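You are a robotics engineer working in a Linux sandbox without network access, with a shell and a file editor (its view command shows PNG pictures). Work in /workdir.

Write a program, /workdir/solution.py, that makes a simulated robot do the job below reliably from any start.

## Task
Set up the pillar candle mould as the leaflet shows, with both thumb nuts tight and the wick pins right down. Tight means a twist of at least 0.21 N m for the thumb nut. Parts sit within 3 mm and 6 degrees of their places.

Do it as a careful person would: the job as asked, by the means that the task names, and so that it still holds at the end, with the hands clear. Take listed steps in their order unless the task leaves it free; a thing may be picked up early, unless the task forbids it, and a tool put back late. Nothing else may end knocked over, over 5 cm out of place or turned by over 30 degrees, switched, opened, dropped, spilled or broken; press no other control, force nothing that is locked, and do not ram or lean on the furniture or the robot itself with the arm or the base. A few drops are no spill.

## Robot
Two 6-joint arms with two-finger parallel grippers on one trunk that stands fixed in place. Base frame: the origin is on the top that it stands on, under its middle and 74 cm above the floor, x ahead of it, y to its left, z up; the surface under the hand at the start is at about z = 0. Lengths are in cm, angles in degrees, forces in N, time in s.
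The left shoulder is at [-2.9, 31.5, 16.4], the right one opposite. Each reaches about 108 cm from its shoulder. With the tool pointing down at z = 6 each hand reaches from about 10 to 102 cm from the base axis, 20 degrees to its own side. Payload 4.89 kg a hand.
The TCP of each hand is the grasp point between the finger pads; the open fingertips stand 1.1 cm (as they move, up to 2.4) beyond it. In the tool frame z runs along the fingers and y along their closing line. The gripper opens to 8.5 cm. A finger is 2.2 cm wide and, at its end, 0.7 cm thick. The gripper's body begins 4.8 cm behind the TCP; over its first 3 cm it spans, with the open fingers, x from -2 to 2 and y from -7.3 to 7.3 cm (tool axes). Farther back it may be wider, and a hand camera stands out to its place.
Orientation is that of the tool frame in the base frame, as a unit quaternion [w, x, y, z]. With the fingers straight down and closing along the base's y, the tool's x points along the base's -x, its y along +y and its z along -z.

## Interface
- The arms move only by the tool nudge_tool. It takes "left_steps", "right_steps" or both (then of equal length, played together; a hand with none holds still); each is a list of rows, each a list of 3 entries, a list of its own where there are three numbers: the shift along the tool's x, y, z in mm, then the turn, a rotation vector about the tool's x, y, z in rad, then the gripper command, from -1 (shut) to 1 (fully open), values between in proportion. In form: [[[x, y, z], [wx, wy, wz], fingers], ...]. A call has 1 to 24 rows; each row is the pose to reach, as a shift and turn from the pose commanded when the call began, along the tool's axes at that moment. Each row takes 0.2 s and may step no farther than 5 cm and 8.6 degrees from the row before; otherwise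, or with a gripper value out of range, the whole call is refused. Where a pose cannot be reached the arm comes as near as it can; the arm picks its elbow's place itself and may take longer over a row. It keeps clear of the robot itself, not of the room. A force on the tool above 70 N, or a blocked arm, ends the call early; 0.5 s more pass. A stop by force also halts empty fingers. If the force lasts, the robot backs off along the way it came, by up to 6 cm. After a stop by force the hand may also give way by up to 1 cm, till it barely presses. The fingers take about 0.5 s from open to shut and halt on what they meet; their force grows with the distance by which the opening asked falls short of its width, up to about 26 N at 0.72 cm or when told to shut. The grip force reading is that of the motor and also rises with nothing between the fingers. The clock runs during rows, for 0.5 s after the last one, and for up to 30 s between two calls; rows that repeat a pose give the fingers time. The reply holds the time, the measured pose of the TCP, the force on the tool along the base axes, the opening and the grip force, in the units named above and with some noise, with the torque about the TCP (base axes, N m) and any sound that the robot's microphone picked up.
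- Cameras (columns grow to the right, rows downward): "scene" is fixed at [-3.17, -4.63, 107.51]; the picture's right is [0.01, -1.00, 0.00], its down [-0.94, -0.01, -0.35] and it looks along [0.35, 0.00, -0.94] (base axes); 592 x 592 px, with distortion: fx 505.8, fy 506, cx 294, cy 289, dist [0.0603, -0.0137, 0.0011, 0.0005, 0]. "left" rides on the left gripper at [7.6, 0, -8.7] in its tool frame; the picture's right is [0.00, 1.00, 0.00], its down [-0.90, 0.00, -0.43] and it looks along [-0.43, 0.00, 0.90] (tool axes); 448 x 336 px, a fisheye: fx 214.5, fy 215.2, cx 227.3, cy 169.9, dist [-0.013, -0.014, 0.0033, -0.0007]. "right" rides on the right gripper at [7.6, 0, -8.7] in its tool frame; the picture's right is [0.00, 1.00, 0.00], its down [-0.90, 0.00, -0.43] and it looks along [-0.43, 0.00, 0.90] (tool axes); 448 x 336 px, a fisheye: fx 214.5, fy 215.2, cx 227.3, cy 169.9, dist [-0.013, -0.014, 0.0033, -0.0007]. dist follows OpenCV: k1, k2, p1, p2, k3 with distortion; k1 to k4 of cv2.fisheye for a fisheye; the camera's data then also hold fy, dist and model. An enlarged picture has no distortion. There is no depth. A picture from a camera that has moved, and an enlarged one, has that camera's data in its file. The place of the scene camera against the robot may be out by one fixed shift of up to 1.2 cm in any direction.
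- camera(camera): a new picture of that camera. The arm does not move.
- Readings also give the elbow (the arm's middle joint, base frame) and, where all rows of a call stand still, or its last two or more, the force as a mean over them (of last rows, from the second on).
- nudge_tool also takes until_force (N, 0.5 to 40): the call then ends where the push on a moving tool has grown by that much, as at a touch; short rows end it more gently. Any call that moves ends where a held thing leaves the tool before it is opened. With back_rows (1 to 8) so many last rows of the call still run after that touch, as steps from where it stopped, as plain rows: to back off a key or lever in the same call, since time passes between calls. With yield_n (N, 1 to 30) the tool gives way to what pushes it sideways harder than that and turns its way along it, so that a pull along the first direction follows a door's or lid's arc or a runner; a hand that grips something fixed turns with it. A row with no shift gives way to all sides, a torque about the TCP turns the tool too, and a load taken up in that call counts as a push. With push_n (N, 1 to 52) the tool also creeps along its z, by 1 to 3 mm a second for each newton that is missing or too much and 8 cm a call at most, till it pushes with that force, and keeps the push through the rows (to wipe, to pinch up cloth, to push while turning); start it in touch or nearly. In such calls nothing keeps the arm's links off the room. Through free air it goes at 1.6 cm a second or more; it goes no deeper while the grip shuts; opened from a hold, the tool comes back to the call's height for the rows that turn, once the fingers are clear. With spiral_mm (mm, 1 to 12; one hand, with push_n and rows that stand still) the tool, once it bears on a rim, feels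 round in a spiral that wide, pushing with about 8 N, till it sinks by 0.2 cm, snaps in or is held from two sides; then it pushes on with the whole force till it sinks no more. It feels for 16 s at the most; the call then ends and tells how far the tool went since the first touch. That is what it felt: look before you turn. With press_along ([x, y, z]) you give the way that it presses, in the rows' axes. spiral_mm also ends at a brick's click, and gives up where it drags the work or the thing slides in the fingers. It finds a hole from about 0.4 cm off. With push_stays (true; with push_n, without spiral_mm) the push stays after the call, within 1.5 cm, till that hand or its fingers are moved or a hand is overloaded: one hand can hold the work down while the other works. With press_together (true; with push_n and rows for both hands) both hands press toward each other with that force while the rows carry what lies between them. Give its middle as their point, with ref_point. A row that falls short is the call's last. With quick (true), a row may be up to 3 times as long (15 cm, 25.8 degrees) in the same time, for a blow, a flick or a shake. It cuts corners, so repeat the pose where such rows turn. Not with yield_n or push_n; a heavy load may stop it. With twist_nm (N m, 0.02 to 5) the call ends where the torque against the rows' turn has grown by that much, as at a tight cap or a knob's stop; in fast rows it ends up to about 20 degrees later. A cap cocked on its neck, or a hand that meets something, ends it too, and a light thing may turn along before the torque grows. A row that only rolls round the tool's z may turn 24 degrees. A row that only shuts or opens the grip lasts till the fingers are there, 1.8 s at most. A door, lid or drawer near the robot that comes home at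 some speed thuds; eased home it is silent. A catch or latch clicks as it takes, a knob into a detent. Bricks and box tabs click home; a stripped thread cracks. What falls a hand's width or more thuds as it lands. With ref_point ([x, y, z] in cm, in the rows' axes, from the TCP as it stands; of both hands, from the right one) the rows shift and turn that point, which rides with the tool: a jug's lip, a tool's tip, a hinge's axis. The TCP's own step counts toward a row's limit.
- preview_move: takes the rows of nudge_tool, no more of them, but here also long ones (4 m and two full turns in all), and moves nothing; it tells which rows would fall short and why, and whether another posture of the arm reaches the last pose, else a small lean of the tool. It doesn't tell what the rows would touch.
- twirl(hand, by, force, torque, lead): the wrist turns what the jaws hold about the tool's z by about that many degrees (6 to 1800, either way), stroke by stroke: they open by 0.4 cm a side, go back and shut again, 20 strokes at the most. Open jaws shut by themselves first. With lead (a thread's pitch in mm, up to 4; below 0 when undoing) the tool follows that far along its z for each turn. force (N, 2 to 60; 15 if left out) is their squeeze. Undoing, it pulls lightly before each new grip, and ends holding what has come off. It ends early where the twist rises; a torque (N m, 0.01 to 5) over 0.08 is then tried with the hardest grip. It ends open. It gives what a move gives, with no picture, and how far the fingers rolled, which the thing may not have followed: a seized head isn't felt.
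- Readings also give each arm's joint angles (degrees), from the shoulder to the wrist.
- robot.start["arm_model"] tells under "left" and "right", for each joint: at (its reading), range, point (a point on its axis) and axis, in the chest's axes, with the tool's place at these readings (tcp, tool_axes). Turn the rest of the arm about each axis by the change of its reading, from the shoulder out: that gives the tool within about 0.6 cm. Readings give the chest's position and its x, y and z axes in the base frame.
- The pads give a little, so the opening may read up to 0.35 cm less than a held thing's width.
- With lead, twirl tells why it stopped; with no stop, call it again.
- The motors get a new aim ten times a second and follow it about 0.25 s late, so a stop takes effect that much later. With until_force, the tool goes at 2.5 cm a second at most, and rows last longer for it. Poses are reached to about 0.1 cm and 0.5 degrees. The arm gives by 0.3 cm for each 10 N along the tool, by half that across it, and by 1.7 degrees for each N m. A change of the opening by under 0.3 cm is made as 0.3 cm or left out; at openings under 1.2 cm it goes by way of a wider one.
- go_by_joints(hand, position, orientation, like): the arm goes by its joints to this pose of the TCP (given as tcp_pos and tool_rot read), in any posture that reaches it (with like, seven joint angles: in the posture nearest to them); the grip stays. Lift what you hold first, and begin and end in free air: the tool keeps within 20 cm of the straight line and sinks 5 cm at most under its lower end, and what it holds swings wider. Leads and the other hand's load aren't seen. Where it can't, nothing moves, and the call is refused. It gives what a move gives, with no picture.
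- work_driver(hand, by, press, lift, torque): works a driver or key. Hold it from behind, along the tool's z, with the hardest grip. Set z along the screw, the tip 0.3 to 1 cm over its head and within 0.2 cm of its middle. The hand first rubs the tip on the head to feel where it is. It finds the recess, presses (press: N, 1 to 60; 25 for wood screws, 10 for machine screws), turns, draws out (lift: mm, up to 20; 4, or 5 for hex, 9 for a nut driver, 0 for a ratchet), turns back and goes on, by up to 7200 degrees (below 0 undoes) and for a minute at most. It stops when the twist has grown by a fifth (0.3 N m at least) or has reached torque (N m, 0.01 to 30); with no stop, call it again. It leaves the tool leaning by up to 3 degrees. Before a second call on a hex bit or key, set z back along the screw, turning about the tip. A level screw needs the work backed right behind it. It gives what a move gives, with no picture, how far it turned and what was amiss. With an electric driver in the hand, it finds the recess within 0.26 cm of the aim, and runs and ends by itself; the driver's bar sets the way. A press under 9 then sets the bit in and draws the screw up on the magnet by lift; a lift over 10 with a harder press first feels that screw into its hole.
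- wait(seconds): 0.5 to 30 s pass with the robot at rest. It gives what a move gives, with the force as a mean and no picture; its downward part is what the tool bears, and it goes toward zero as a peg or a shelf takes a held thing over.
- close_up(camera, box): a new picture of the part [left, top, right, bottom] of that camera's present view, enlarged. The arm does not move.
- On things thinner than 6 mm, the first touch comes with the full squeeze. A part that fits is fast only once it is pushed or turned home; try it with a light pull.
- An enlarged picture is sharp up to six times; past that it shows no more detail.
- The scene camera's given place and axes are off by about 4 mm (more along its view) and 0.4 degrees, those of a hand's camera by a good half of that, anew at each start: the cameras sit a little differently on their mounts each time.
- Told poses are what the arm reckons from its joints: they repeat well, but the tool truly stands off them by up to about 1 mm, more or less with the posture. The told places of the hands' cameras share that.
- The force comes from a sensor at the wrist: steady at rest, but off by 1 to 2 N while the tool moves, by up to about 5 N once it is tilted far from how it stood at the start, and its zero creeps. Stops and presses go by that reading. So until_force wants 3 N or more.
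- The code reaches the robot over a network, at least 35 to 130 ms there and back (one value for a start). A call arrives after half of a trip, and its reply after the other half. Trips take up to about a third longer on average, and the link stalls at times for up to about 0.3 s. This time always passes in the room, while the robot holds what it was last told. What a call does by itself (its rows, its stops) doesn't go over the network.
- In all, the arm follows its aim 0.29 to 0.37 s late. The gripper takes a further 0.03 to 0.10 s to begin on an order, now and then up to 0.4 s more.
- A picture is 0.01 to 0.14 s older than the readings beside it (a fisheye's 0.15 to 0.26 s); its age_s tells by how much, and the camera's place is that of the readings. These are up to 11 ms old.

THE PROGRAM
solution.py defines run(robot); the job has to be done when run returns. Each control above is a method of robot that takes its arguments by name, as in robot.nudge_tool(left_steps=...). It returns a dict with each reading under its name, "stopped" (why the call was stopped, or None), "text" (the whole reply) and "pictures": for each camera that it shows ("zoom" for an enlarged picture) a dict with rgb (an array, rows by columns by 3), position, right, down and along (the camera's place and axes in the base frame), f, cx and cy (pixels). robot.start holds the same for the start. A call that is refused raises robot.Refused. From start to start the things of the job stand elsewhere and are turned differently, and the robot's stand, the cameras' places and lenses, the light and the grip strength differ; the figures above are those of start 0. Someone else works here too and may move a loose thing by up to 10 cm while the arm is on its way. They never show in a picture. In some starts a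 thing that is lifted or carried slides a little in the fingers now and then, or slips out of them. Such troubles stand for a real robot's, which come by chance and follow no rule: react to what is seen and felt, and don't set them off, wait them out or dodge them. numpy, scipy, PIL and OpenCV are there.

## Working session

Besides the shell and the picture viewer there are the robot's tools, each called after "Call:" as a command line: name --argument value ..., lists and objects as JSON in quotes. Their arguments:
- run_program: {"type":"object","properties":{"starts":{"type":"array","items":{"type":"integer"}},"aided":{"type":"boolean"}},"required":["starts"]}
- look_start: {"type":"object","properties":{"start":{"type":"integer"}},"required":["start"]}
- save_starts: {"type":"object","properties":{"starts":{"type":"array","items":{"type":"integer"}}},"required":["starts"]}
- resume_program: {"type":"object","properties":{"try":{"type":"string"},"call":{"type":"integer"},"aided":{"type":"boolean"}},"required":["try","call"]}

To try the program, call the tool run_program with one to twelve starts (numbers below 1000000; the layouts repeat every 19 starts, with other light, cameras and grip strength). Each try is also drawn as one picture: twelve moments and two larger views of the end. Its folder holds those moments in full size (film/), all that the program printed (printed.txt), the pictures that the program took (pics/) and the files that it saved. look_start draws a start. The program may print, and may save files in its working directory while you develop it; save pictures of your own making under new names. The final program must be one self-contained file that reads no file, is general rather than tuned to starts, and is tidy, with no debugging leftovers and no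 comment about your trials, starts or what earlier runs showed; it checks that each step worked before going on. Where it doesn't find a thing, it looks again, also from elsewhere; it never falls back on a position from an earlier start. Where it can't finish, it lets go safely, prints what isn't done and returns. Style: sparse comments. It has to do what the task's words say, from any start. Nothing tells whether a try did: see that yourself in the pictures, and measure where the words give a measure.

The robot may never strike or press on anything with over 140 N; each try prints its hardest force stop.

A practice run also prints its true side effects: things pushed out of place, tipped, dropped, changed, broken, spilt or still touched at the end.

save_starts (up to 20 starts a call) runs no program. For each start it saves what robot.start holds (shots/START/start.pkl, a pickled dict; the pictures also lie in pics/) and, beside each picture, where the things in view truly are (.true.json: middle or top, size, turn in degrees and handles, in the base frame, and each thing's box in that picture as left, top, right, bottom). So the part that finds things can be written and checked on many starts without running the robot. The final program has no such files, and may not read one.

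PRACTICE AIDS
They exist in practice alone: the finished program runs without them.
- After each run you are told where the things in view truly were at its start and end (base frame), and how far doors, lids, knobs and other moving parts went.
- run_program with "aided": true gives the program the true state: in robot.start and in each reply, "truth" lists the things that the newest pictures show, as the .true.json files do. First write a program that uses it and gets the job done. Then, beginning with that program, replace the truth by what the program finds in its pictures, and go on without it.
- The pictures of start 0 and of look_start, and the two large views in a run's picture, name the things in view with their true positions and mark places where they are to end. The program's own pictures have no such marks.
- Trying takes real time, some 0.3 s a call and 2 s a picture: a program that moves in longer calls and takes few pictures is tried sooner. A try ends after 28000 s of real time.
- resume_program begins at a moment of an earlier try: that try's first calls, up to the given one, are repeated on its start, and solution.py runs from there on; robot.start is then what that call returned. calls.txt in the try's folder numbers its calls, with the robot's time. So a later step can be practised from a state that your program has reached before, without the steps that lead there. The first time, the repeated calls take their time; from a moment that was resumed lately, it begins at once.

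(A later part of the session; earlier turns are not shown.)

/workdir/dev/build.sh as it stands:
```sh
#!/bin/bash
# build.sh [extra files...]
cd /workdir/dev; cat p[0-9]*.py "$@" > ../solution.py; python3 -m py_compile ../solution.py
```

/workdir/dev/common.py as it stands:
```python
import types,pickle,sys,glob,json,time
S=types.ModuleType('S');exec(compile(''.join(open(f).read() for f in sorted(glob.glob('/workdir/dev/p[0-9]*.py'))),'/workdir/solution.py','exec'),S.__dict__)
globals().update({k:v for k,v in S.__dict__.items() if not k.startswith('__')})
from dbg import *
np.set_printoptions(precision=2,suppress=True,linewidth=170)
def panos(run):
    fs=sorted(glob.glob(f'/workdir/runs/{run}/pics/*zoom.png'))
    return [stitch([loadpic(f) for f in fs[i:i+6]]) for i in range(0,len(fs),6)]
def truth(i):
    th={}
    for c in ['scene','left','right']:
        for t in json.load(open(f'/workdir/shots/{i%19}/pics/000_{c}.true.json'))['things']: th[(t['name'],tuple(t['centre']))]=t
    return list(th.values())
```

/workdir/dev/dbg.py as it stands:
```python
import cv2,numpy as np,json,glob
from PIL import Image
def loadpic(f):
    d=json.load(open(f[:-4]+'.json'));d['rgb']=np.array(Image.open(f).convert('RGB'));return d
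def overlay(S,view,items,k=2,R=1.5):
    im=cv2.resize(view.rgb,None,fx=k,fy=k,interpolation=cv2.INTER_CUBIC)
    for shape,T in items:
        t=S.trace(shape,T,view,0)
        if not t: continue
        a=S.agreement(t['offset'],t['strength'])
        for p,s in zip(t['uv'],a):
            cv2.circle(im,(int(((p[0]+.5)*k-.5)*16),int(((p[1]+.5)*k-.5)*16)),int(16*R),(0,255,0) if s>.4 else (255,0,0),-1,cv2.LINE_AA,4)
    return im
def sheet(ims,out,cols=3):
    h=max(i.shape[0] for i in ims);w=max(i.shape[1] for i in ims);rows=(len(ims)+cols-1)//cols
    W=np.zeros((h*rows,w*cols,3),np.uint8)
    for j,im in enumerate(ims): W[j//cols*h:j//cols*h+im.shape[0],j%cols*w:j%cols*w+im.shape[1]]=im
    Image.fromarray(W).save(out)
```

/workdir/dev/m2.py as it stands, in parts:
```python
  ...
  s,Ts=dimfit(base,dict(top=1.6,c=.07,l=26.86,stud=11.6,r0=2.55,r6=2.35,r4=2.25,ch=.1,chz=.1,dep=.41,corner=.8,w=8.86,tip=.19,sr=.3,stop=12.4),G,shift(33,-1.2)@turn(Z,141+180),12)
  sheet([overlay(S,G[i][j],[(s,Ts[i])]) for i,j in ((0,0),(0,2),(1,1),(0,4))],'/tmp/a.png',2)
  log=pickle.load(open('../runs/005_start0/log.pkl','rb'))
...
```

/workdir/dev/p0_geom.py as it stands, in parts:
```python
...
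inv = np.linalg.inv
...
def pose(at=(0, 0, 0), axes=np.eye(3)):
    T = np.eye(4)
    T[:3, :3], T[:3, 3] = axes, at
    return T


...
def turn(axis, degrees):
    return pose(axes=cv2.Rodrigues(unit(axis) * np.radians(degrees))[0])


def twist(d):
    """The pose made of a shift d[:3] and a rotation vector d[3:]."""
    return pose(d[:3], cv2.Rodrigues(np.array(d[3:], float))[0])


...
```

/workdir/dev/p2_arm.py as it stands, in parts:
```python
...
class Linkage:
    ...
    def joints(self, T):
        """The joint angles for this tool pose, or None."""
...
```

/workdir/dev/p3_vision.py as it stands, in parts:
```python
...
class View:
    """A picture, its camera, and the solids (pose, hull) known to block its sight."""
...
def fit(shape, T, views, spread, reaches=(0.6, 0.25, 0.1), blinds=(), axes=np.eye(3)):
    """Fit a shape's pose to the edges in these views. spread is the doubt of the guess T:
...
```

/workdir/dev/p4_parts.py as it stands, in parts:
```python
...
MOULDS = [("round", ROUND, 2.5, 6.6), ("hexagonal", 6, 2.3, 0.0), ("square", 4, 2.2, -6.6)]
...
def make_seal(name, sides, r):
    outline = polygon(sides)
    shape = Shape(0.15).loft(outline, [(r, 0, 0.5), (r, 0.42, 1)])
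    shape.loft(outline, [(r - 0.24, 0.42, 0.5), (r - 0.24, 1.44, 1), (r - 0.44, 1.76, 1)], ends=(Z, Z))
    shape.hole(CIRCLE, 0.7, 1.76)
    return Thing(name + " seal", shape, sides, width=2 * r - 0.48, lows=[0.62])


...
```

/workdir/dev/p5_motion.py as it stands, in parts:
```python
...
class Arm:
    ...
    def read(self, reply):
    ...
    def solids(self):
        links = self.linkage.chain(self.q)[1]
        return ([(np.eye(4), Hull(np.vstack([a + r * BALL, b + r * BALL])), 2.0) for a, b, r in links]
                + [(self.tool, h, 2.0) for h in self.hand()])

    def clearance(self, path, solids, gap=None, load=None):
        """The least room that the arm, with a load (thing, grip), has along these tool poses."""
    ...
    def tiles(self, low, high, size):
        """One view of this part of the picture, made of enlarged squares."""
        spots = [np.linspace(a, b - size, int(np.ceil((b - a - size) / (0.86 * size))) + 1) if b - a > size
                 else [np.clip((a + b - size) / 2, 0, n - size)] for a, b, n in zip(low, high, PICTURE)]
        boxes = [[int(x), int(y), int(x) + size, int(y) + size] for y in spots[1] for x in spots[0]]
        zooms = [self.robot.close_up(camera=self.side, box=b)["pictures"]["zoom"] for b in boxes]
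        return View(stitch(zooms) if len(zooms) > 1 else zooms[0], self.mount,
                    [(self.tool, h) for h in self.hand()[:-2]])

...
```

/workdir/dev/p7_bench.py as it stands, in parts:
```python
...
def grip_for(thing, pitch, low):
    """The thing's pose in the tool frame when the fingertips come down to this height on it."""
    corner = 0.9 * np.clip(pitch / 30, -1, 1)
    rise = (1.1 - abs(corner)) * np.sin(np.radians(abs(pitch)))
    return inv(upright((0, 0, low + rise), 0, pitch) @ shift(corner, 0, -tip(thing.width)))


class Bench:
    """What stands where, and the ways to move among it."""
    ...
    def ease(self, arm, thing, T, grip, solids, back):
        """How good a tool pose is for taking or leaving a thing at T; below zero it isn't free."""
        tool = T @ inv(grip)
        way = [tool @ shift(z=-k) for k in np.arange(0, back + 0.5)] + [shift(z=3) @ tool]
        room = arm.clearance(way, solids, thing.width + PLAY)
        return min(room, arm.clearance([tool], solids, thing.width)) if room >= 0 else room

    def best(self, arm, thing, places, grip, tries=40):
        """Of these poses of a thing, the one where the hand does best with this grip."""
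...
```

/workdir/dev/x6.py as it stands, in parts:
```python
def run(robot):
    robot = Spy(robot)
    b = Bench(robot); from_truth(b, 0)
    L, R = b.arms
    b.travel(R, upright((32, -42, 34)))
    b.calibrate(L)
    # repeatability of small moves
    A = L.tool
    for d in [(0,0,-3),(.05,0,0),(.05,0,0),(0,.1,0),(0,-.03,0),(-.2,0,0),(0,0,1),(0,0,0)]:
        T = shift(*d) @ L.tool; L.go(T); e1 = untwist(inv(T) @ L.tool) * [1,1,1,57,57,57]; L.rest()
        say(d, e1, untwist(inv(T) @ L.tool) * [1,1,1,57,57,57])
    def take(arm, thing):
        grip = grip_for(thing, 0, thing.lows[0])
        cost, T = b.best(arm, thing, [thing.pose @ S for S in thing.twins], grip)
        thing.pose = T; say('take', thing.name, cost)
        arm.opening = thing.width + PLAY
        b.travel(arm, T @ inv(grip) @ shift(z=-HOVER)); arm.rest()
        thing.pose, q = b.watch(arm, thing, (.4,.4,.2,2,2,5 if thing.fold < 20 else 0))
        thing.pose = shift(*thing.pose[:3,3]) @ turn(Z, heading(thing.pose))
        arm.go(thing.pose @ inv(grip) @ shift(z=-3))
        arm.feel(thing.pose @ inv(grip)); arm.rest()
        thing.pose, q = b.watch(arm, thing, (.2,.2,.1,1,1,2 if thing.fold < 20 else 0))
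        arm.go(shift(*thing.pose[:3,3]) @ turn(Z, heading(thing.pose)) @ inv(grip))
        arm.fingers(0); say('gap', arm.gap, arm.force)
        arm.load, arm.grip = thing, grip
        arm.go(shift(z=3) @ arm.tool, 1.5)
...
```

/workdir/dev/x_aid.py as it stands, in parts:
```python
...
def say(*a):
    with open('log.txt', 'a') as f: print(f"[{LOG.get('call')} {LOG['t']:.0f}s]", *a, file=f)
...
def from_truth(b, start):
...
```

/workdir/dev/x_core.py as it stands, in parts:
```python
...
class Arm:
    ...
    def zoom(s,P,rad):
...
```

```bash
cd /workdir; ls runs/009_start0; cat runs/009_start0/log.txt; cat > /tmp/t.py <<'E'
import sys;sys.path.insert(0,'/workdir/dev')
from common import *
exec(open('/workdir/dev/x_aid.py').read(),S.__dict__)
class R: start=pickle.load(open('/workdir/shots/0/start.pkl','rb'))
b=Bench(R);S.from_truth(b,0);L=b.left;th=b.seals[0]
g=grip_for(th,0,.62)
for Sy in th.twins[::6]:
    T=th.pose@Sy;tool=T@inv(g)
    t=time.time();print(L.linkage.joints(tool),b.ease(L,th,T,g,b.solids(L,th),6),time.time()-t)
    print([(i,round(L.clearance([tool],[s],5.7),2)) for i,s in enumerate(b.solids(L,th)) if L.clearance([tool],[s],5.7)<1][:8])
E
python3 /tmp/t.py
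```

```text
calls.txt
film
film.png
log.txt
pics
printed.txt
solution.py
v001_0.jpg
v001_1.jpg
v001_2.jpg
[20 19s] #1 mount left mould base (32.95,-1.26,0.00) yaw -39.2 tilt 0.0 q=0.80 moved [0.08 0.18] err [-0.05 -0.06  0.  ] ('mount', array([ 0.1 ,  0.09,  0.11, -0.15, -0.07, -0.05]))
[22 22s] (0, 0, -3) [-0.   -0.01 -0.01 -0.    0.    0.  ] [-0.02 -0.03 -0.   -0.    0.    0.  ]
[24 24s] (0.05, 0, 0) [-0.01 -0.05  0.01 -0.    0.    0.  ] [-0.01 -0.05  0.01 -0.    0.    0.  ]
[26 26s] (0.05, 0, 0) [ 0.03  0.06  0.   -0.    0.    0.  ] [ 0.03  0.05  0.   -0.    0.    0.  ]
[28 28s] (0, 0.1, 0) [ 0.    0.02  0.01 -0.    0.    0.  ] [-0.01  0.02  0.01 -0.    0.    0.  ]
[30 30s] (0, -0.03, 0) [ 0.03 -0.01  0.   -0.    0.    0.  ] [ 0.03 -0.01  0.   -0.    0.    0.  ]
[32 32s] (-0.2, 0, 0) [ 0.01 -0.02 -0.01 -0.16  0.01 -0.  ] [-0.   -0.02 -0.   -0.    0.    0.  ]
[34 34s] (0, 0, 1) [-0.02  0.   -0.01 -0.16  0.01 -0.  ] [-0.02  0.   -0.   -0.    0.    0.  ]
[36 36s] (0, 0, 0) [-0.  0.  0. -0.  0.  0.] [-0.  0.  0. -0.  0.  0.]
[36 36s] take round seal inf
None -inf 0.0047245025634765625
[(0, -inf), (1, -inf), (2, -inf), (3, -inf), (4, -inf), (5, -inf), (6, -inf), (7, -inf)]
None -inf 0.0033740997314453125
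[(0, -inf), (1, -inf), (2, -inf), (3, -inf), (4, -inf), (5, -inf), (6, -inf), (7, -inf)]
None -inf 0.0035529136657714844
[(0, -inf), (1, -inf), (2, -inf), (3, -inf), (4, -inf), (5, -inf), (6, -inf), (7, -inf)]
None -inf 0.0032062530517578125
[(0, -inf), (1, -inf), (2, -inf), (3, -inf), (4, -inf), (5, -inf), (6, -inf), (7, -inf)]
None -inf 0.003276824951171875
[(0, -inf), (1, -inf), (2, -inf), (3, -inf), (4, -inf), (5, -inf), (6, -inf), (7, -inf)]
None -inf 0.0035333633422851562
[(0, -inf), (1, -inf), (2, -inf), (3, -inf), (4, -inf), (5, -inf), (6, -inf), (7, -inf)]
```

```bash
cd /workdir/dev; python3 - <<'E'
s=open('x6.py').read()
i=s.index("    # repeatability");j=s.index("    def take")
s=s[:i]+s[j:]
s=s.replace('''        grip = grip_for(thing, 0, thing.lows[0])
        cost, T = b.best(arm, thing, [thing.pose @ S for S in thing.twins], grip)
''','''        for pitch in (0, 10, -10, 20, -20, 30, -30):
            grip = grip_for(thing, pitch, thing.lows[0])
            cost, T = b.best(arm, thing, [thing.pose @ S for S in thing.twins], grip)
            if T is not None: break
''').replace("say('take', thing.name, cost)","say('take', thing.name, cost, pitch)")
open('x6.py','w').write(s)
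E
./build.sh x_aid.py x6.py; cat > /tmp/t.py <<'E'
import sys;sys.path.insert(0,'/workdir/dev')
from common import *
for i in range(19):
    s=pickle.load(open(f'/workdir/shots/{i}/start.pkl','rb'));print(i,s['left_tcp_pos'],s['left_joint angles'][0],s['right_tcp_pos'],s['right_joint angles'][0],s['chest position'])
E
python3 /tmp/t.py
```

```text
0 [38.68, -3.19, 33.56] 40.2 [35.08, -43.8, 30.05] -30.9 [-0.01, -0.0, 16.4]
1 [38.64, -4.1, 37.87] 41.0 [36.35, -42.74, 36.29] -27.7 [-0.0, 0.0, 16.41]
2 [38.44, -5.65, 35.19] 42.3 [51.28, -28.17, 27.18] 0.5 [-0.01, 0.0, 16.4]
3 [45.91, 42.2, 32.53] -19.9 [32.46, -45.75, 37.52] -38.2 [0.02, -0.02, 16.39]
4 [46.81, -7.96, 36.34] 38.8 [40.78, -45.04, 34.68] -27.6 [0.0, 0.02, 16.41]
5 [38.68, -3.48, 35.9] 40.4 [51.33, -28.23, 27.17] 0.5 [0.01, -0.0, 16.41]
6 [54.17, 14.67, 30.03] 15.6 [65.33, -28.19, 30.04] 0.4 [0.0, -0.0, 16.38]
7 [38.38, -6.14, 32.56] 42.7 [34.37, -44.4, 27.89] -32.8 [-0.01, 0.0, 16.4]
8 [38.71, -3.16, 34.35] 40.2 [24.62, -64.14, 34.11] -77.4 [-0.0, -0.0, 16.39]
9 [47.4, -1.7, 27.16] 33.7 [46.77, -51.23, 30.78] -31.5 [0.01, 0.02, 16.39]
10 [56.06, -0.33, 35.35] 28.4 [36.11, -43.0, 29.86] -28.5 [-0.01, 0.0, 16.4]
11 [38.78, -3.18, 36.25] 40.2 [48.07, -53.9, 29.72] -33.7 [-0.0, 0.01, 16.39]
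12 [47.45, -2.39, 28.65] 34.2 [33.91, -49.37, 33.15] -42.4 [0.01, 0.01, 16.4]
13 [55.86, -5.24, 31.34] 32.2 [36.53, -42.61, 32.12] -27.2 [0.0, 0.03, 16.4]
14 [38.1, -7.45, 37.31] 43.9 [36.11, -52.97, 35.07] -44.7 [-0.01, 0.01, 16.4]
15 [38.22, -6.53, 31.78] 43.1 [42.94, -59.98, 33.03] -45.0 [0.0, 0.01, 16.41]
16 [38.55, -5.32, 37.27] 42.0 [33.95, -49.39, 36.47] -42.5 [0.0, -0.01, 16.41]
17 [46.6, -9.09, 27.64] 39.7 [50.32, -51.96, 29.64] -29.9 [-0.01, -0.0, 16.4]
18 [38.48, -4.69, 30.45] 41.5 [42.63, -50.79, 34.22] -34.4 [-0.0, -0.0, 16.4]
```

Call:
run_program --starts '[0]' --aided true

```text
start 0: the program crashed; ended at 269 s after 257 calls; force stops 0; side effects: pm bridge is still touched; picture: runs/010_start0/film.png
truly, at the start (base frame, cm): mould base middle [33.0, -1.2, 6.2], turned 141.0 degrees; round seal middle [24.1, 29.5, 2.3], turned 164.0 degrees; round mould tube middle [18.4, 17.1, 4.3], turned 43.0 degrees; wick pin middle [31.7, -34.9, 7.2], turned -90.0 degrees; hexagonal seal middle [47.6, 40.6, 2.3], turned 97.0 degrees; hexagonal mould tube middle [35.7, 32.2, 5.7], turned 149.0 degrees; wick pin middle [37.7, -34.9, 7.2], turned -90.0 degrees; square seal middle [46.3, 31.3, 2.3], turned -116.0 degrees; square mould tube middle [36.2, 41.0, 5.7], turned 164.0 degrees; wick pin middle [43.7, -34.9, 7.2], turned -90.0 degrees; clamp bar middle [35.8, -19.5, 3.0], turned 0.0 degrees; thumb nut middle [26.5, -30.4, 2.2], turned 149.0 degrees; thumb nut middle [38.8, -27.5, 2.2], turned 90.0 degrees; napkin middle [35.8, -51.8, 1.6], its own corners [[33.5, -56.1, 0.1], [28.0, -50.7, 0.4], [31.8, -40.6, 2.8], [45.5, -58.1, 0.1]], 34% lying open; clamp board middle [35.8, -27.5, 2.5], turned -90.0 degrees; mould leaflet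 middle [62.2, -1.9, 13.3], turned -91.0 degrees
truly, at the end (base frame, cm): mould base middle [33.0, -1.2, 6.2], turned 141.0 degrees; round seal middle [38.1, -5.3, 2.1], turned 112.0 degrees; round mould tube middle [38.1, -5.3, 6.0], turned 42.0 degrees; wick pin middle [31.7, -34.9, 7.2], turned -90.0 degrees; hexagonal seal middle [33.0, -1.2, 2.1], turned 21.0 degrees; hexagonal mould tube middle [33.0, -1.2, 6.0], turned 81.0 degrees; wick pin middle [37.7, -34.9, 7.2], turned -90.0 degrees; square seal middle [27.9, 3.0, 2.1], turned -129.0 degrees; square mould tube middle [27.9, 3.0, 6.0], turned 141.0 degrees; wick pin middle [43.7, -34.9, 7.2], turned -90.0 degrees; clamp bar middle [35.8, -19.4, 6.0], turned 0.0 degrees; thumb nut middle [26.5, -30.4, 2.2], turned 149.0 degrees; thumb nut middle [38.8, -27.5, 2.2], turned 90.0 degrees; clamp board middle [35.8, -27.5, 2.5], turned -90.0 degrees; mould leaflet middle [62.2, -1.9, 13.3], turned -91.0 degrees; napkin middle [35.8, -51.8, 1.6], its own corners [[33.5, -56.1, 0.1], [28.0, -50.7, 0.4], [31.8, -40.6, 2.8], [45.5, -58.1, 0.1]], 34% lying open
Traceback (most recent call last):
  File "solution.py", line 934, in run
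    take(R, b.bar); leave(R, b.base, put(R, b.bar, b.base, shift(0, 0, RIM), STUD - RIM, 8))
                                     ~~~^^^^^^^^^^^^^^^^^^^^^^^^^^^^^^^^^^^^^^^^^^^^^^^^^^^
  File "solution.py", line 909, in put
    seat = inv(ref.pose) @ T; say('put', thing.name, cost)
           ~~~~~~~~~~~~~~^~~
ValueError: matmul: Input operand 1 does not have enough dimensions (has 0, gufunc core with signature (n?,k),(k,m?)->(n?,m?) requires 1)
```

```bash
cd /workdir; cut -c1-230 runs/010_start0/log.txt | sed -n '1,42p;62,80p;125,140p'
```

```text
[20 18s] #1 mount left mould base (32.94,-1.26,0.00) yaw -39.2 tilt 0.0 q=0.82 moved [0.08 0.21] err [-0.06 -0.06  0.  ] ('mount', array([ 0.03,  0.09,  0.12, -0.16,  0.01, -0.01]))
[20 18s] take round seal 0.6567380286943352 10
[23 24s] #2 watch left round seal (24.10,29.37,1.41) yaw -16.0 tilt 0.1 q=0.82 moved [0.13 0.14] err [ 0.01 -0.13 -0.01] 
[27 30s] #3 watch left round seal (24.10,29.38,1.40) yaw -16.0 tilt 0.2 q=0.78 moved [0.02 0.21] err [ 0.01 -0.11 -0.02] 
[29 33s] gap 4.08 [-0.4  0.7  0.3]
[30 35s] put round seal 1.4735122533069926
[33 41s] #4 watch left round seal (38.17,-5.39,3.52) yaw -69.6 tilt 2.1 q=0.35 moved [0.09 2.2 ] err [ 0.04 -0.11 -0.1 ] 
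[33 41s]    grip change [ 0.03  0.03 -0.08  2.06  0.64 -0.36]
[39 41s] #5 watch left mould base (32.89,-1.24,0.04) yaw -39.2 tilt 0.1 q=0.76 moved [0.07 0.13] err [-0.12 -0.05  0.04] 
[42 44s] #6 watch left round seal (37.99,-5.55,1.82) yaw -69.2 tilt 1.2 q=0.38 moved [0.25 1.12] err [-0.03 -0.25 -0.3 ] 
[42 44s]    grip change [ 0.08 -0.06 -0.23  1.09 -0.13 -0.17]
[48 44s] #7 watch left mould base (32.91,-1.25,0.05) yaw -39.2 tilt 0.2 q=0.76 moved [0.02 0.13] err [-0.11 -0.06  0.05] 
[50 47s] off [ 0.01 -0.01  0.78] [-0.3 -0.3 -0.5]
[51 49s]     nudge_tool {'until_force': 6.0} -> stopped in row 5 (left hand): the force on the tool changed by as much as was asked; the commanded pose now lies on the row's line, as far along as the tool got |   
[51 49s] felt [ 0.05 -0.13 -0.11] [-0.7 -2.7  0.7]
[52 51s]     nudge_tool {'push_n': 15} -> None |   
[52 51s] pressed [ 0.06 -0.14 -0.13] [-1.3 -0.5 14.4]
[53 53s] opened [38.23 -5.44  4.37] [-1.   0.3  0.2]
[56 56s] #8 watch left round seal (38.04,-5.47,1.21) yaw -68.8 tilt 0.2 q=0.77 moved [0.08 0.45] err [-0.06 -0.17 -0.01] 
[56 56s] take hexagonal seal 0.16177668509924673 0
[59 62s] #9 watch left hexagonal seal (47.60,40.50,1.53) yaw 36.8 tilt 0.2 q=0.85 moved [0.15 0.33] err [-0.01 -0.1   0.11] 
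[63 68s] #10 watch left hexagonal seal (47.59,40.50,1.49) yaw 36.7 tilt 0.1 q=0.82 moved [0.04 0.16] err [-0.01 -0.1   0.07] 
[65 70s] gap 3.56 [-2.  -0.2  4. ]
[66 71s] put hexagonal seal 0.9577006910090825
[69 78s] #11 watch left hexagonal seal (33.16,-1.59,3.13) yaw -41.6 tilt 2.2 q=0.42 moved [0.6  3.51] err [ 0.03 -0.32 -0.29] 
[69 78s]    grip change [ 0.31 -0.1  -0.5   2.13 -0.49 -2.72]
[75 78s] #12 watch left mould base (32.92,-1.28,0.01) yaw -39.2 tilt 0.2 q=0.73 moved [0.06 0.13] err [-0.1  -0.09  0.01] 
[78 81s] #13 watch left hexagonal seal (32.98,-1.29,1.97) yaw -39.5 tilt 0.7 q=0.43 moved [0.07 0.91] err [ 0.09 -0.29 -0.35] 
[78 81s]    grip change [-0.02 -0.06 -0.04 -0.6   0.6  -0.33]
[84 81s] #14 watch left mould base (32.93,-1.28,0.05) yaw -39.2 tilt 0.3 q=0.69 moved [0.04 0.15] err [-0.1  -0.07  0.05] 
[86 84s] off [-0.03 -0.01  0.7 ] [-0.3  0.  -0.8]
[87 86s]     nudge_tool {'until_force': 6.0} -> stopped in row 5 (left hand): the force on the tool changed by as much as was asked; the commanded pose now lies on the row's line, as far along as the tool got |   
[87 86s] felt [-0.   -0.04  0.05] [-0.4  0.9  0.2]
[88 88s]     nudge_tool {'push_n': 15} -> None |   
[88 88s] pressed [ 0.04 -0.08 -0.11] [-0.1 -1.1 14.9]
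[89 89s] opened [32.86 -0.99  4.51] [-1.2 -0.4  0.5]
[92 92s] #15 watch left hexagonal seal (32.97,-1.24,1.32) yaw -38.1 tilt 0.2 q=0.83 moved [0.09 1.07] err [-0.04 -0.14  0.1 ] 
[92 92s] take square seal 0.18338324862329256 0
[95 96s] #16 watch left square seal (46.27,31.15,1.52) yaw -26.2 tilt 0.3 q=0.80 moved [0.18 0.39] err [-0.03 -0.15  0.1 ] 
[99 102s] #17 watch left square seal (46.29,31.17,1.51) yaw -26.1 tilt 0.1 q=0.73 moved [0.03 0.16] err [-0.01 -0.13  0.09] 
[101 104s] gap 3.76 [-0.2  0.1  1.8]
[102 106s] put square seal 0.9599322826187094
[142 147s]    grip change [-0.06 -0.06  0.05  0.37  0.49  0.  ]
[146 147s] #26 watch left mould base (32.92,-1.27,-0.00) yaw -39.2 tilt 0.3 q=0.83 moved [0.08 0.07] err [-0.1  -0.05 -0.  ] 
[149 149s] #27 watch left round tube (38.10,-5.43,3.51) yaw -39.2 tilt 0.5 q=0.79 moved [0.05 0.13] err [-0.03 -0.12  0.06] 
[149 149s]    grip change [ 0.04 -0.02  0.02 -0.11 -0.06 -0.  ]
[153 149s] #28 watch left mould base (32.93,-1.29,0.02) yaw -39.2 tilt 0.3 q=0.80 moved [0.03 0.05] err [-0.1  -0.07  0.02] 
[155 152s] off [-0.02  0.03  1.66] [-0.3  0.6 -0.2]
[156 155s]     nudge_tool {'until_force': 6.0} -> stopped in row 9 (left hand): the force on the tool changed by as much as was asked; the commanded pose now lies on the row's line, as far along as the tool got |   
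[156 155s] felt [-0.02 -0.03  0.07] [ 0.  -0.1  0.7]
[157 157s]     nudge_tool {'push_n': 15} -> None |   
[157 157s] pressed [-0.   -0.07  0.06] [-2.6  2.6 14.1]
[158 158s] opened [38.06 -5.38  9.14] [-0.2  0.1  0. ]
[161 161s] #29 watch left round tube (38.02,-5.43,1.66) yaw -37.1 tilt 0.4 q=0.67 moved [0.03 2.13] err [-0.06 -0.15 -0.09] 
[161 161s] take hexagonal tube 0.34636886246386306 0
[164 166s] #30 watch left hexagonal tube (35.71,32.09,1.32) yaw 29.1 tilt 0.2 q=0.72 moved [0.18 0.28] err [ 0.02 -0.1  -0.13] 
[168 171s] #31 watch left hexagonal tube (35.70,32.09,1.39) yaw 29.2 tilt 0.2 q=0.75 moved [0.08 0.23] err [-0.   -0.1  -0.06] 
[170 174s] gap 4.6 [-0.9  0.4  0.8]
[171 175s] put hexagonal tube 0.12204530638805643
[174 180s] #32 watch left hexagonal tube (32.82,-1.41,5.17) yaw -39.2 tilt 0.2 q=0.75 moved [0.15 0.52] err [-0.09 -0.13  0.02] 
[174 180s]    grip change [ 0.08 -0.07  0.09  0.33  0.4   0.05]
```

View /workdir/runs/010_start0/film.png

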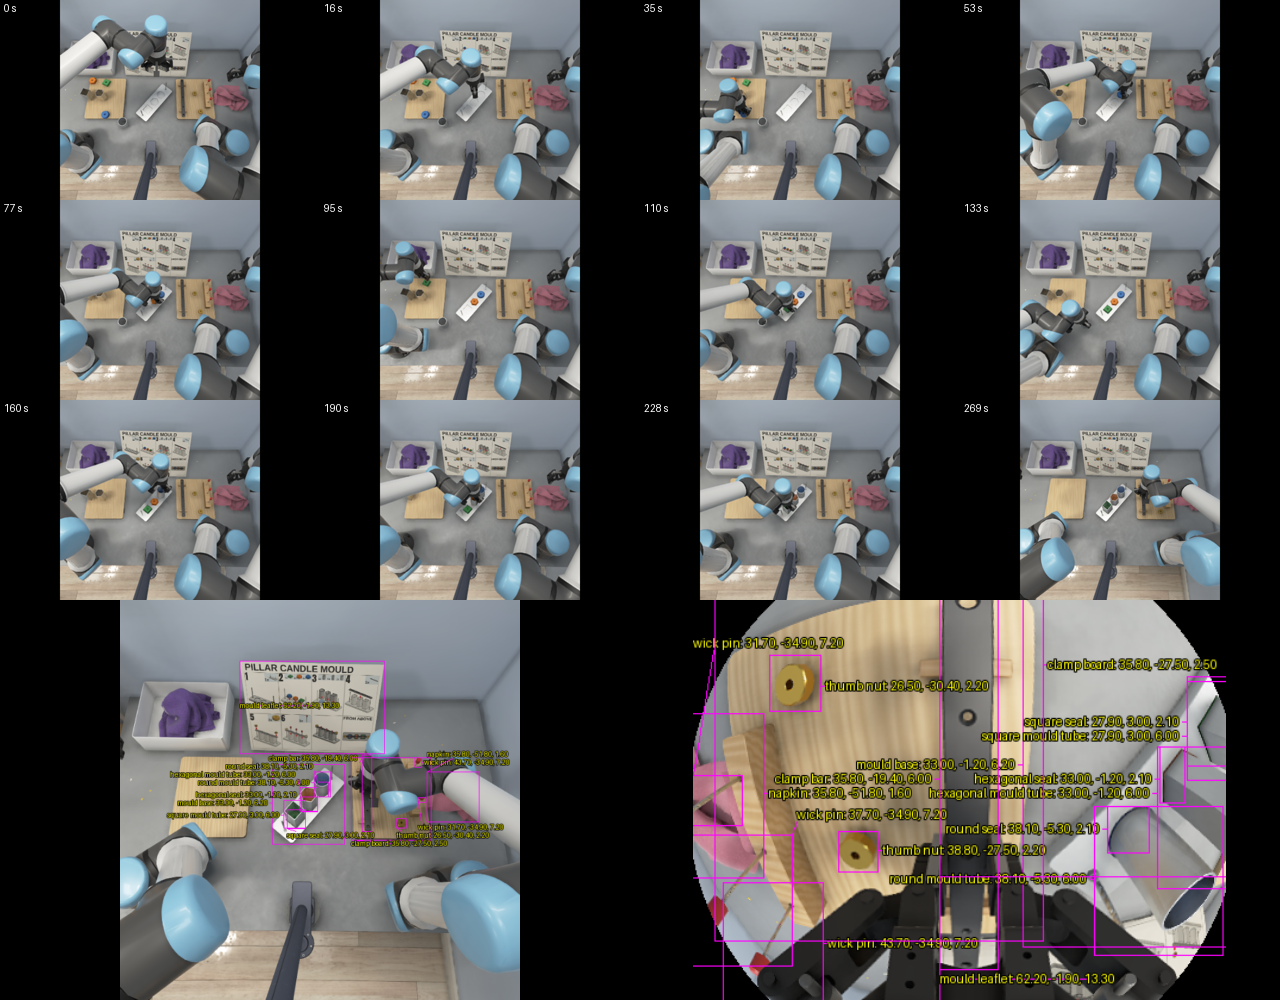

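```bash
cd /workdir; cat > dev/vs.py <<'E'
import sys,glob
sys.path.insert(0,'/workdir/dev')
from dbg import *
run=glob.glob('/workdir/runs/'+sys.argv[1])[-1];ims=[]
H=int(sys.argv[2])
for n in sys.argv[3:]:
    for f in sorted(glob.glob(f'{run}/v{int(n):03d}_*.jpg')):
        im=np.array(Image.open(f));k=H/max(im.shape[:2]);im=cv2.resize(im,None,fx=k,fy=k,interpolation=cv2.INTER_AREA);cv2.putText(im,n,(4,18),0,.6,(255,255,0),2);ims.append(im)
sheet(ims,'/tmp/a.png',min(len(ims),max(1,1400//H)))
E
python3 dev/vs.py 010_start0 448 3 4 11 18 12 27; grep -n "seal\|bar" runs/010_start0/log.txt | tail -12 | cut -c1-200
```

```text
28:[78 81s] #13 watch left hexagonal seal (32.98,-1.29,1.97) yaw -39.5 tilt 0.7 q=0.43 moved [0.07 0.91] err [ 0.09 -0.29 -0.35] 
37:[92 92s] #15 watch left hexagonal seal (32.97,-1.24,1.32) yaw -38.1 tilt 0.2 q=0.83 moved [0.09 1.07] err [-0.04 -0.14  0.1 ] 
38:[92 92s] take square seal 0.18338324862329256 0
39:[95 96s] #16 watch left square seal (46.27,31.15,1.52) yaw -26.2 tilt 0.3 q=0.80 moved [0.18 0.39] err [-0.03 -0.15  0.1 ] 
40:[99 102s] #17 watch left square seal (46.29,31.17,1.51) yaw -26.1 tilt 0.1 q=0.73 moved [0.03 0.16] err [-0.01 -0.13  0.09] 
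42:[102 106s] put square seal 0.9599322826187094
43:[105 111s] #18 watch left square seal (27.90,2.74,3.04) yaw -39.5 tilt 1.2 q=0.70 moved [0.49 1.1 ] err [ 0.11 -0.27 -0.28] 
46:[114 114s] #20 watch left square seal (27.82,2.91,2.10) yaw -39.4 tilt 0.5 q=0.73 moved [0.03 0.19] err [ 0.11 -0.29 -0.32] 
55:[128 125s] #22 watch left square seal (27.68,3.01,1.52) yaw -39.0 tilt 5.2 q=0.66 moved [0.34 5.54] err [-0.06 -0.14  0.1 ] 
111:[245 253s] take clamp bar 0.23363295253023028 0
112:[249 259s] #45 watch right clamp bar (35.86,-19.47,2.62) yaw -0.0 tilt 0.5 q=0.74 moved [0.07 0.52] err [0.06 0.03 0.02] 
113:[254 265s] #46 watch right clamp bar (35.87,-19.47,2.62) yaw -0.0 tilt 0.2 q=0.78 moved [0.01 0.17] err [0.07 0.03 0.02] 
```

View /tmp/a.png

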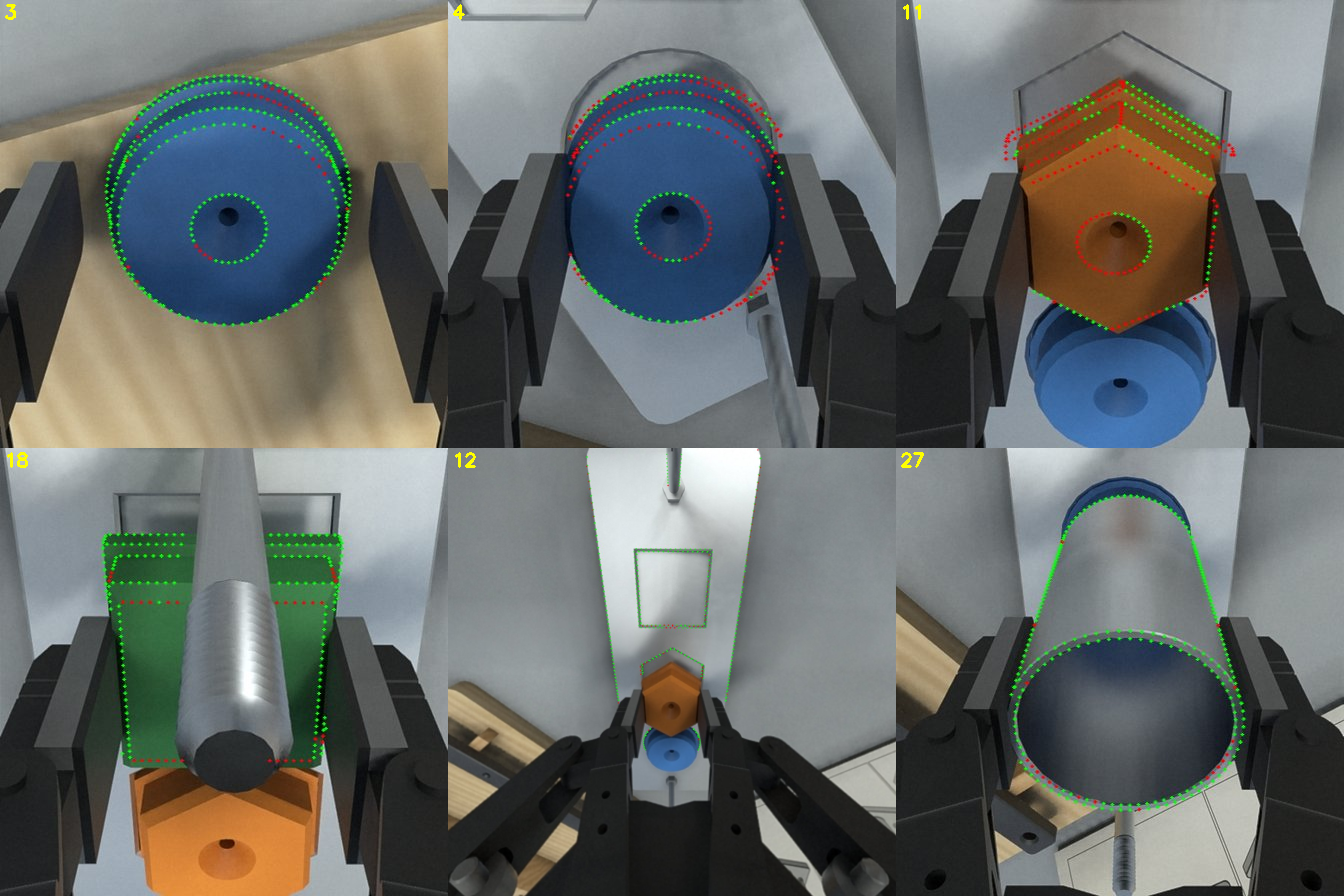

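```bash
cd /workdir; ls runs/010_start0/pics | head -5; ls runs/010_start0/pics | wc -l; sed -n '30,36p' runs/010_start0/calls.txt | cut -c1-200; cat > /tmp/t.py <<'E'
import sys;sys.path.insert(0,'/workdir/dev')
from common import *
import re
fs=sorted(glob.glob('/workdir/runs/010_start0/pics/*zoom.png'))
calls=[int(l.split()[0].strip(':.')) for l in open('/workdir/runs/010_start0/calls.txt') if 'close_up' in l]
print(len(fs),len(calls))
mount=twist(np.array([.03,.09,.12,-.16,.01,-.01])/[1,1,1,57,57,57])
for call,m,at,yaw,gap in [(33,0,(38.17,-5.39,3.52),-69,4.08),(42,0,(38,-5.5,2),-69,4.08),(69,1,(33.16,-1.59,3.4),-39.5,3.56),(78,1,(32.98,-1.29,2.2),-39.5,3.56),(105,2,(27.9,2.74,3.2),-39.5,3.76)]:
    p=loadpic(fs[calls.index(call)]);v=View(p,mount);th=make_seal(*MOULDS[m][:3])
    T=pose(at)@turn(Z,np.degrees(np.arctan2(p['right'][1],p['right'][0]))-90);best=[]
    for sy in np.arange(.86,1.01,.02):
        for sx in (1,1.02,1.04):
            for sz in (1,1.03):
                P,q=fit(th.shape,T@np.diag([sx,sy,sz,1]),[v],(.3,.3,.3,2,2,1));best.append((round(q,2),round(sy,2),sx,sz,P[:3,3].round(2).tolist()))
    print(call,round(gap/th.width,3),sorted(best)[::-1][:4])
E
python3 /tmp/t.py
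```

```text
000_left.json
000_left.png
000_right.json
000_right.png
000_scene.json
242
30 34.8 s nudge_tool
31 39.7 s nudge_tool
32 40.8 s wait
33 40.9 s close_up
34 41.0 s close_up
35 41.1 s close_up
36 41.2 s close_up
118 118
33 0.903 [(0.66, np.float64(0.94), 1.04, 1.03, [38.14, -5.63, 3.09]), (0.66, np.float64(0.92), 1.02, 1.03, [38.1, -5.52, 3.31]), (0.66, np.float64(0.92), 1.02, 1, [38.09, -5.51, 3.38]), (0.66, np.float64(0.9), 1, 1.03, [38.05, -5.42, 3.54])]
42 0.903 [(0.68, np.float64(0.94), 1.04, 1, [37.99, -5.68, 1.67]), (0.68, np.float64(0.92), 1.02, 1.03, [37.96, -5.59, 1.83]), (0.68, np.float64(0.92), 1.02, 1, [37.95, -5.57, 1.89]), (0.68, np.float64(0.9), 1, 1, [37.92, -5.47, 2.12])]
69 0.864 [(0.69, np.float64(0.88), 1.02, 1.03, [33.16, -1.54, 3.17]), (0.69, np.float64(0.86), 1, 1.03, [33.05, -1.45, 3.37]), (0.69, np.float64(0.86), 1, 1, [33.03, -1.43, 3.45]), (0.68, np.float64(0.9), 1.04, 1.03, [33.27, -1.63, 2.97])]
78 0.864 [(0.7, np.float64(0.88), 1.02, 1.03, [32.99, -1.22, 2.04]), (0.7, np.float64(0.86), 1, 1.03, [32.88, -1.13, 2.24]), (0.7, np.float64(0.86), 1, 1, [32.86, -1.11, 2.32]), (0.69, np.float64(0.9), 1.04, 1.03, [33.1, -1.31, 1.84])]
105 0.959 [(0.48, np.float64(1.0), 1.04, 1.03, [28.0, 2.66, 2.96]), (0.47, np.float64(1.0), 1.04, 1, [27.99, 2.67, 3.02]), (0.47, np.float64(0.98), 1.02, 1, [27.88, 2.76, 3.22]), (0.47, np.float64(0.98), 1, 1.03, [27.86, 2.77, 3.22])]
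```

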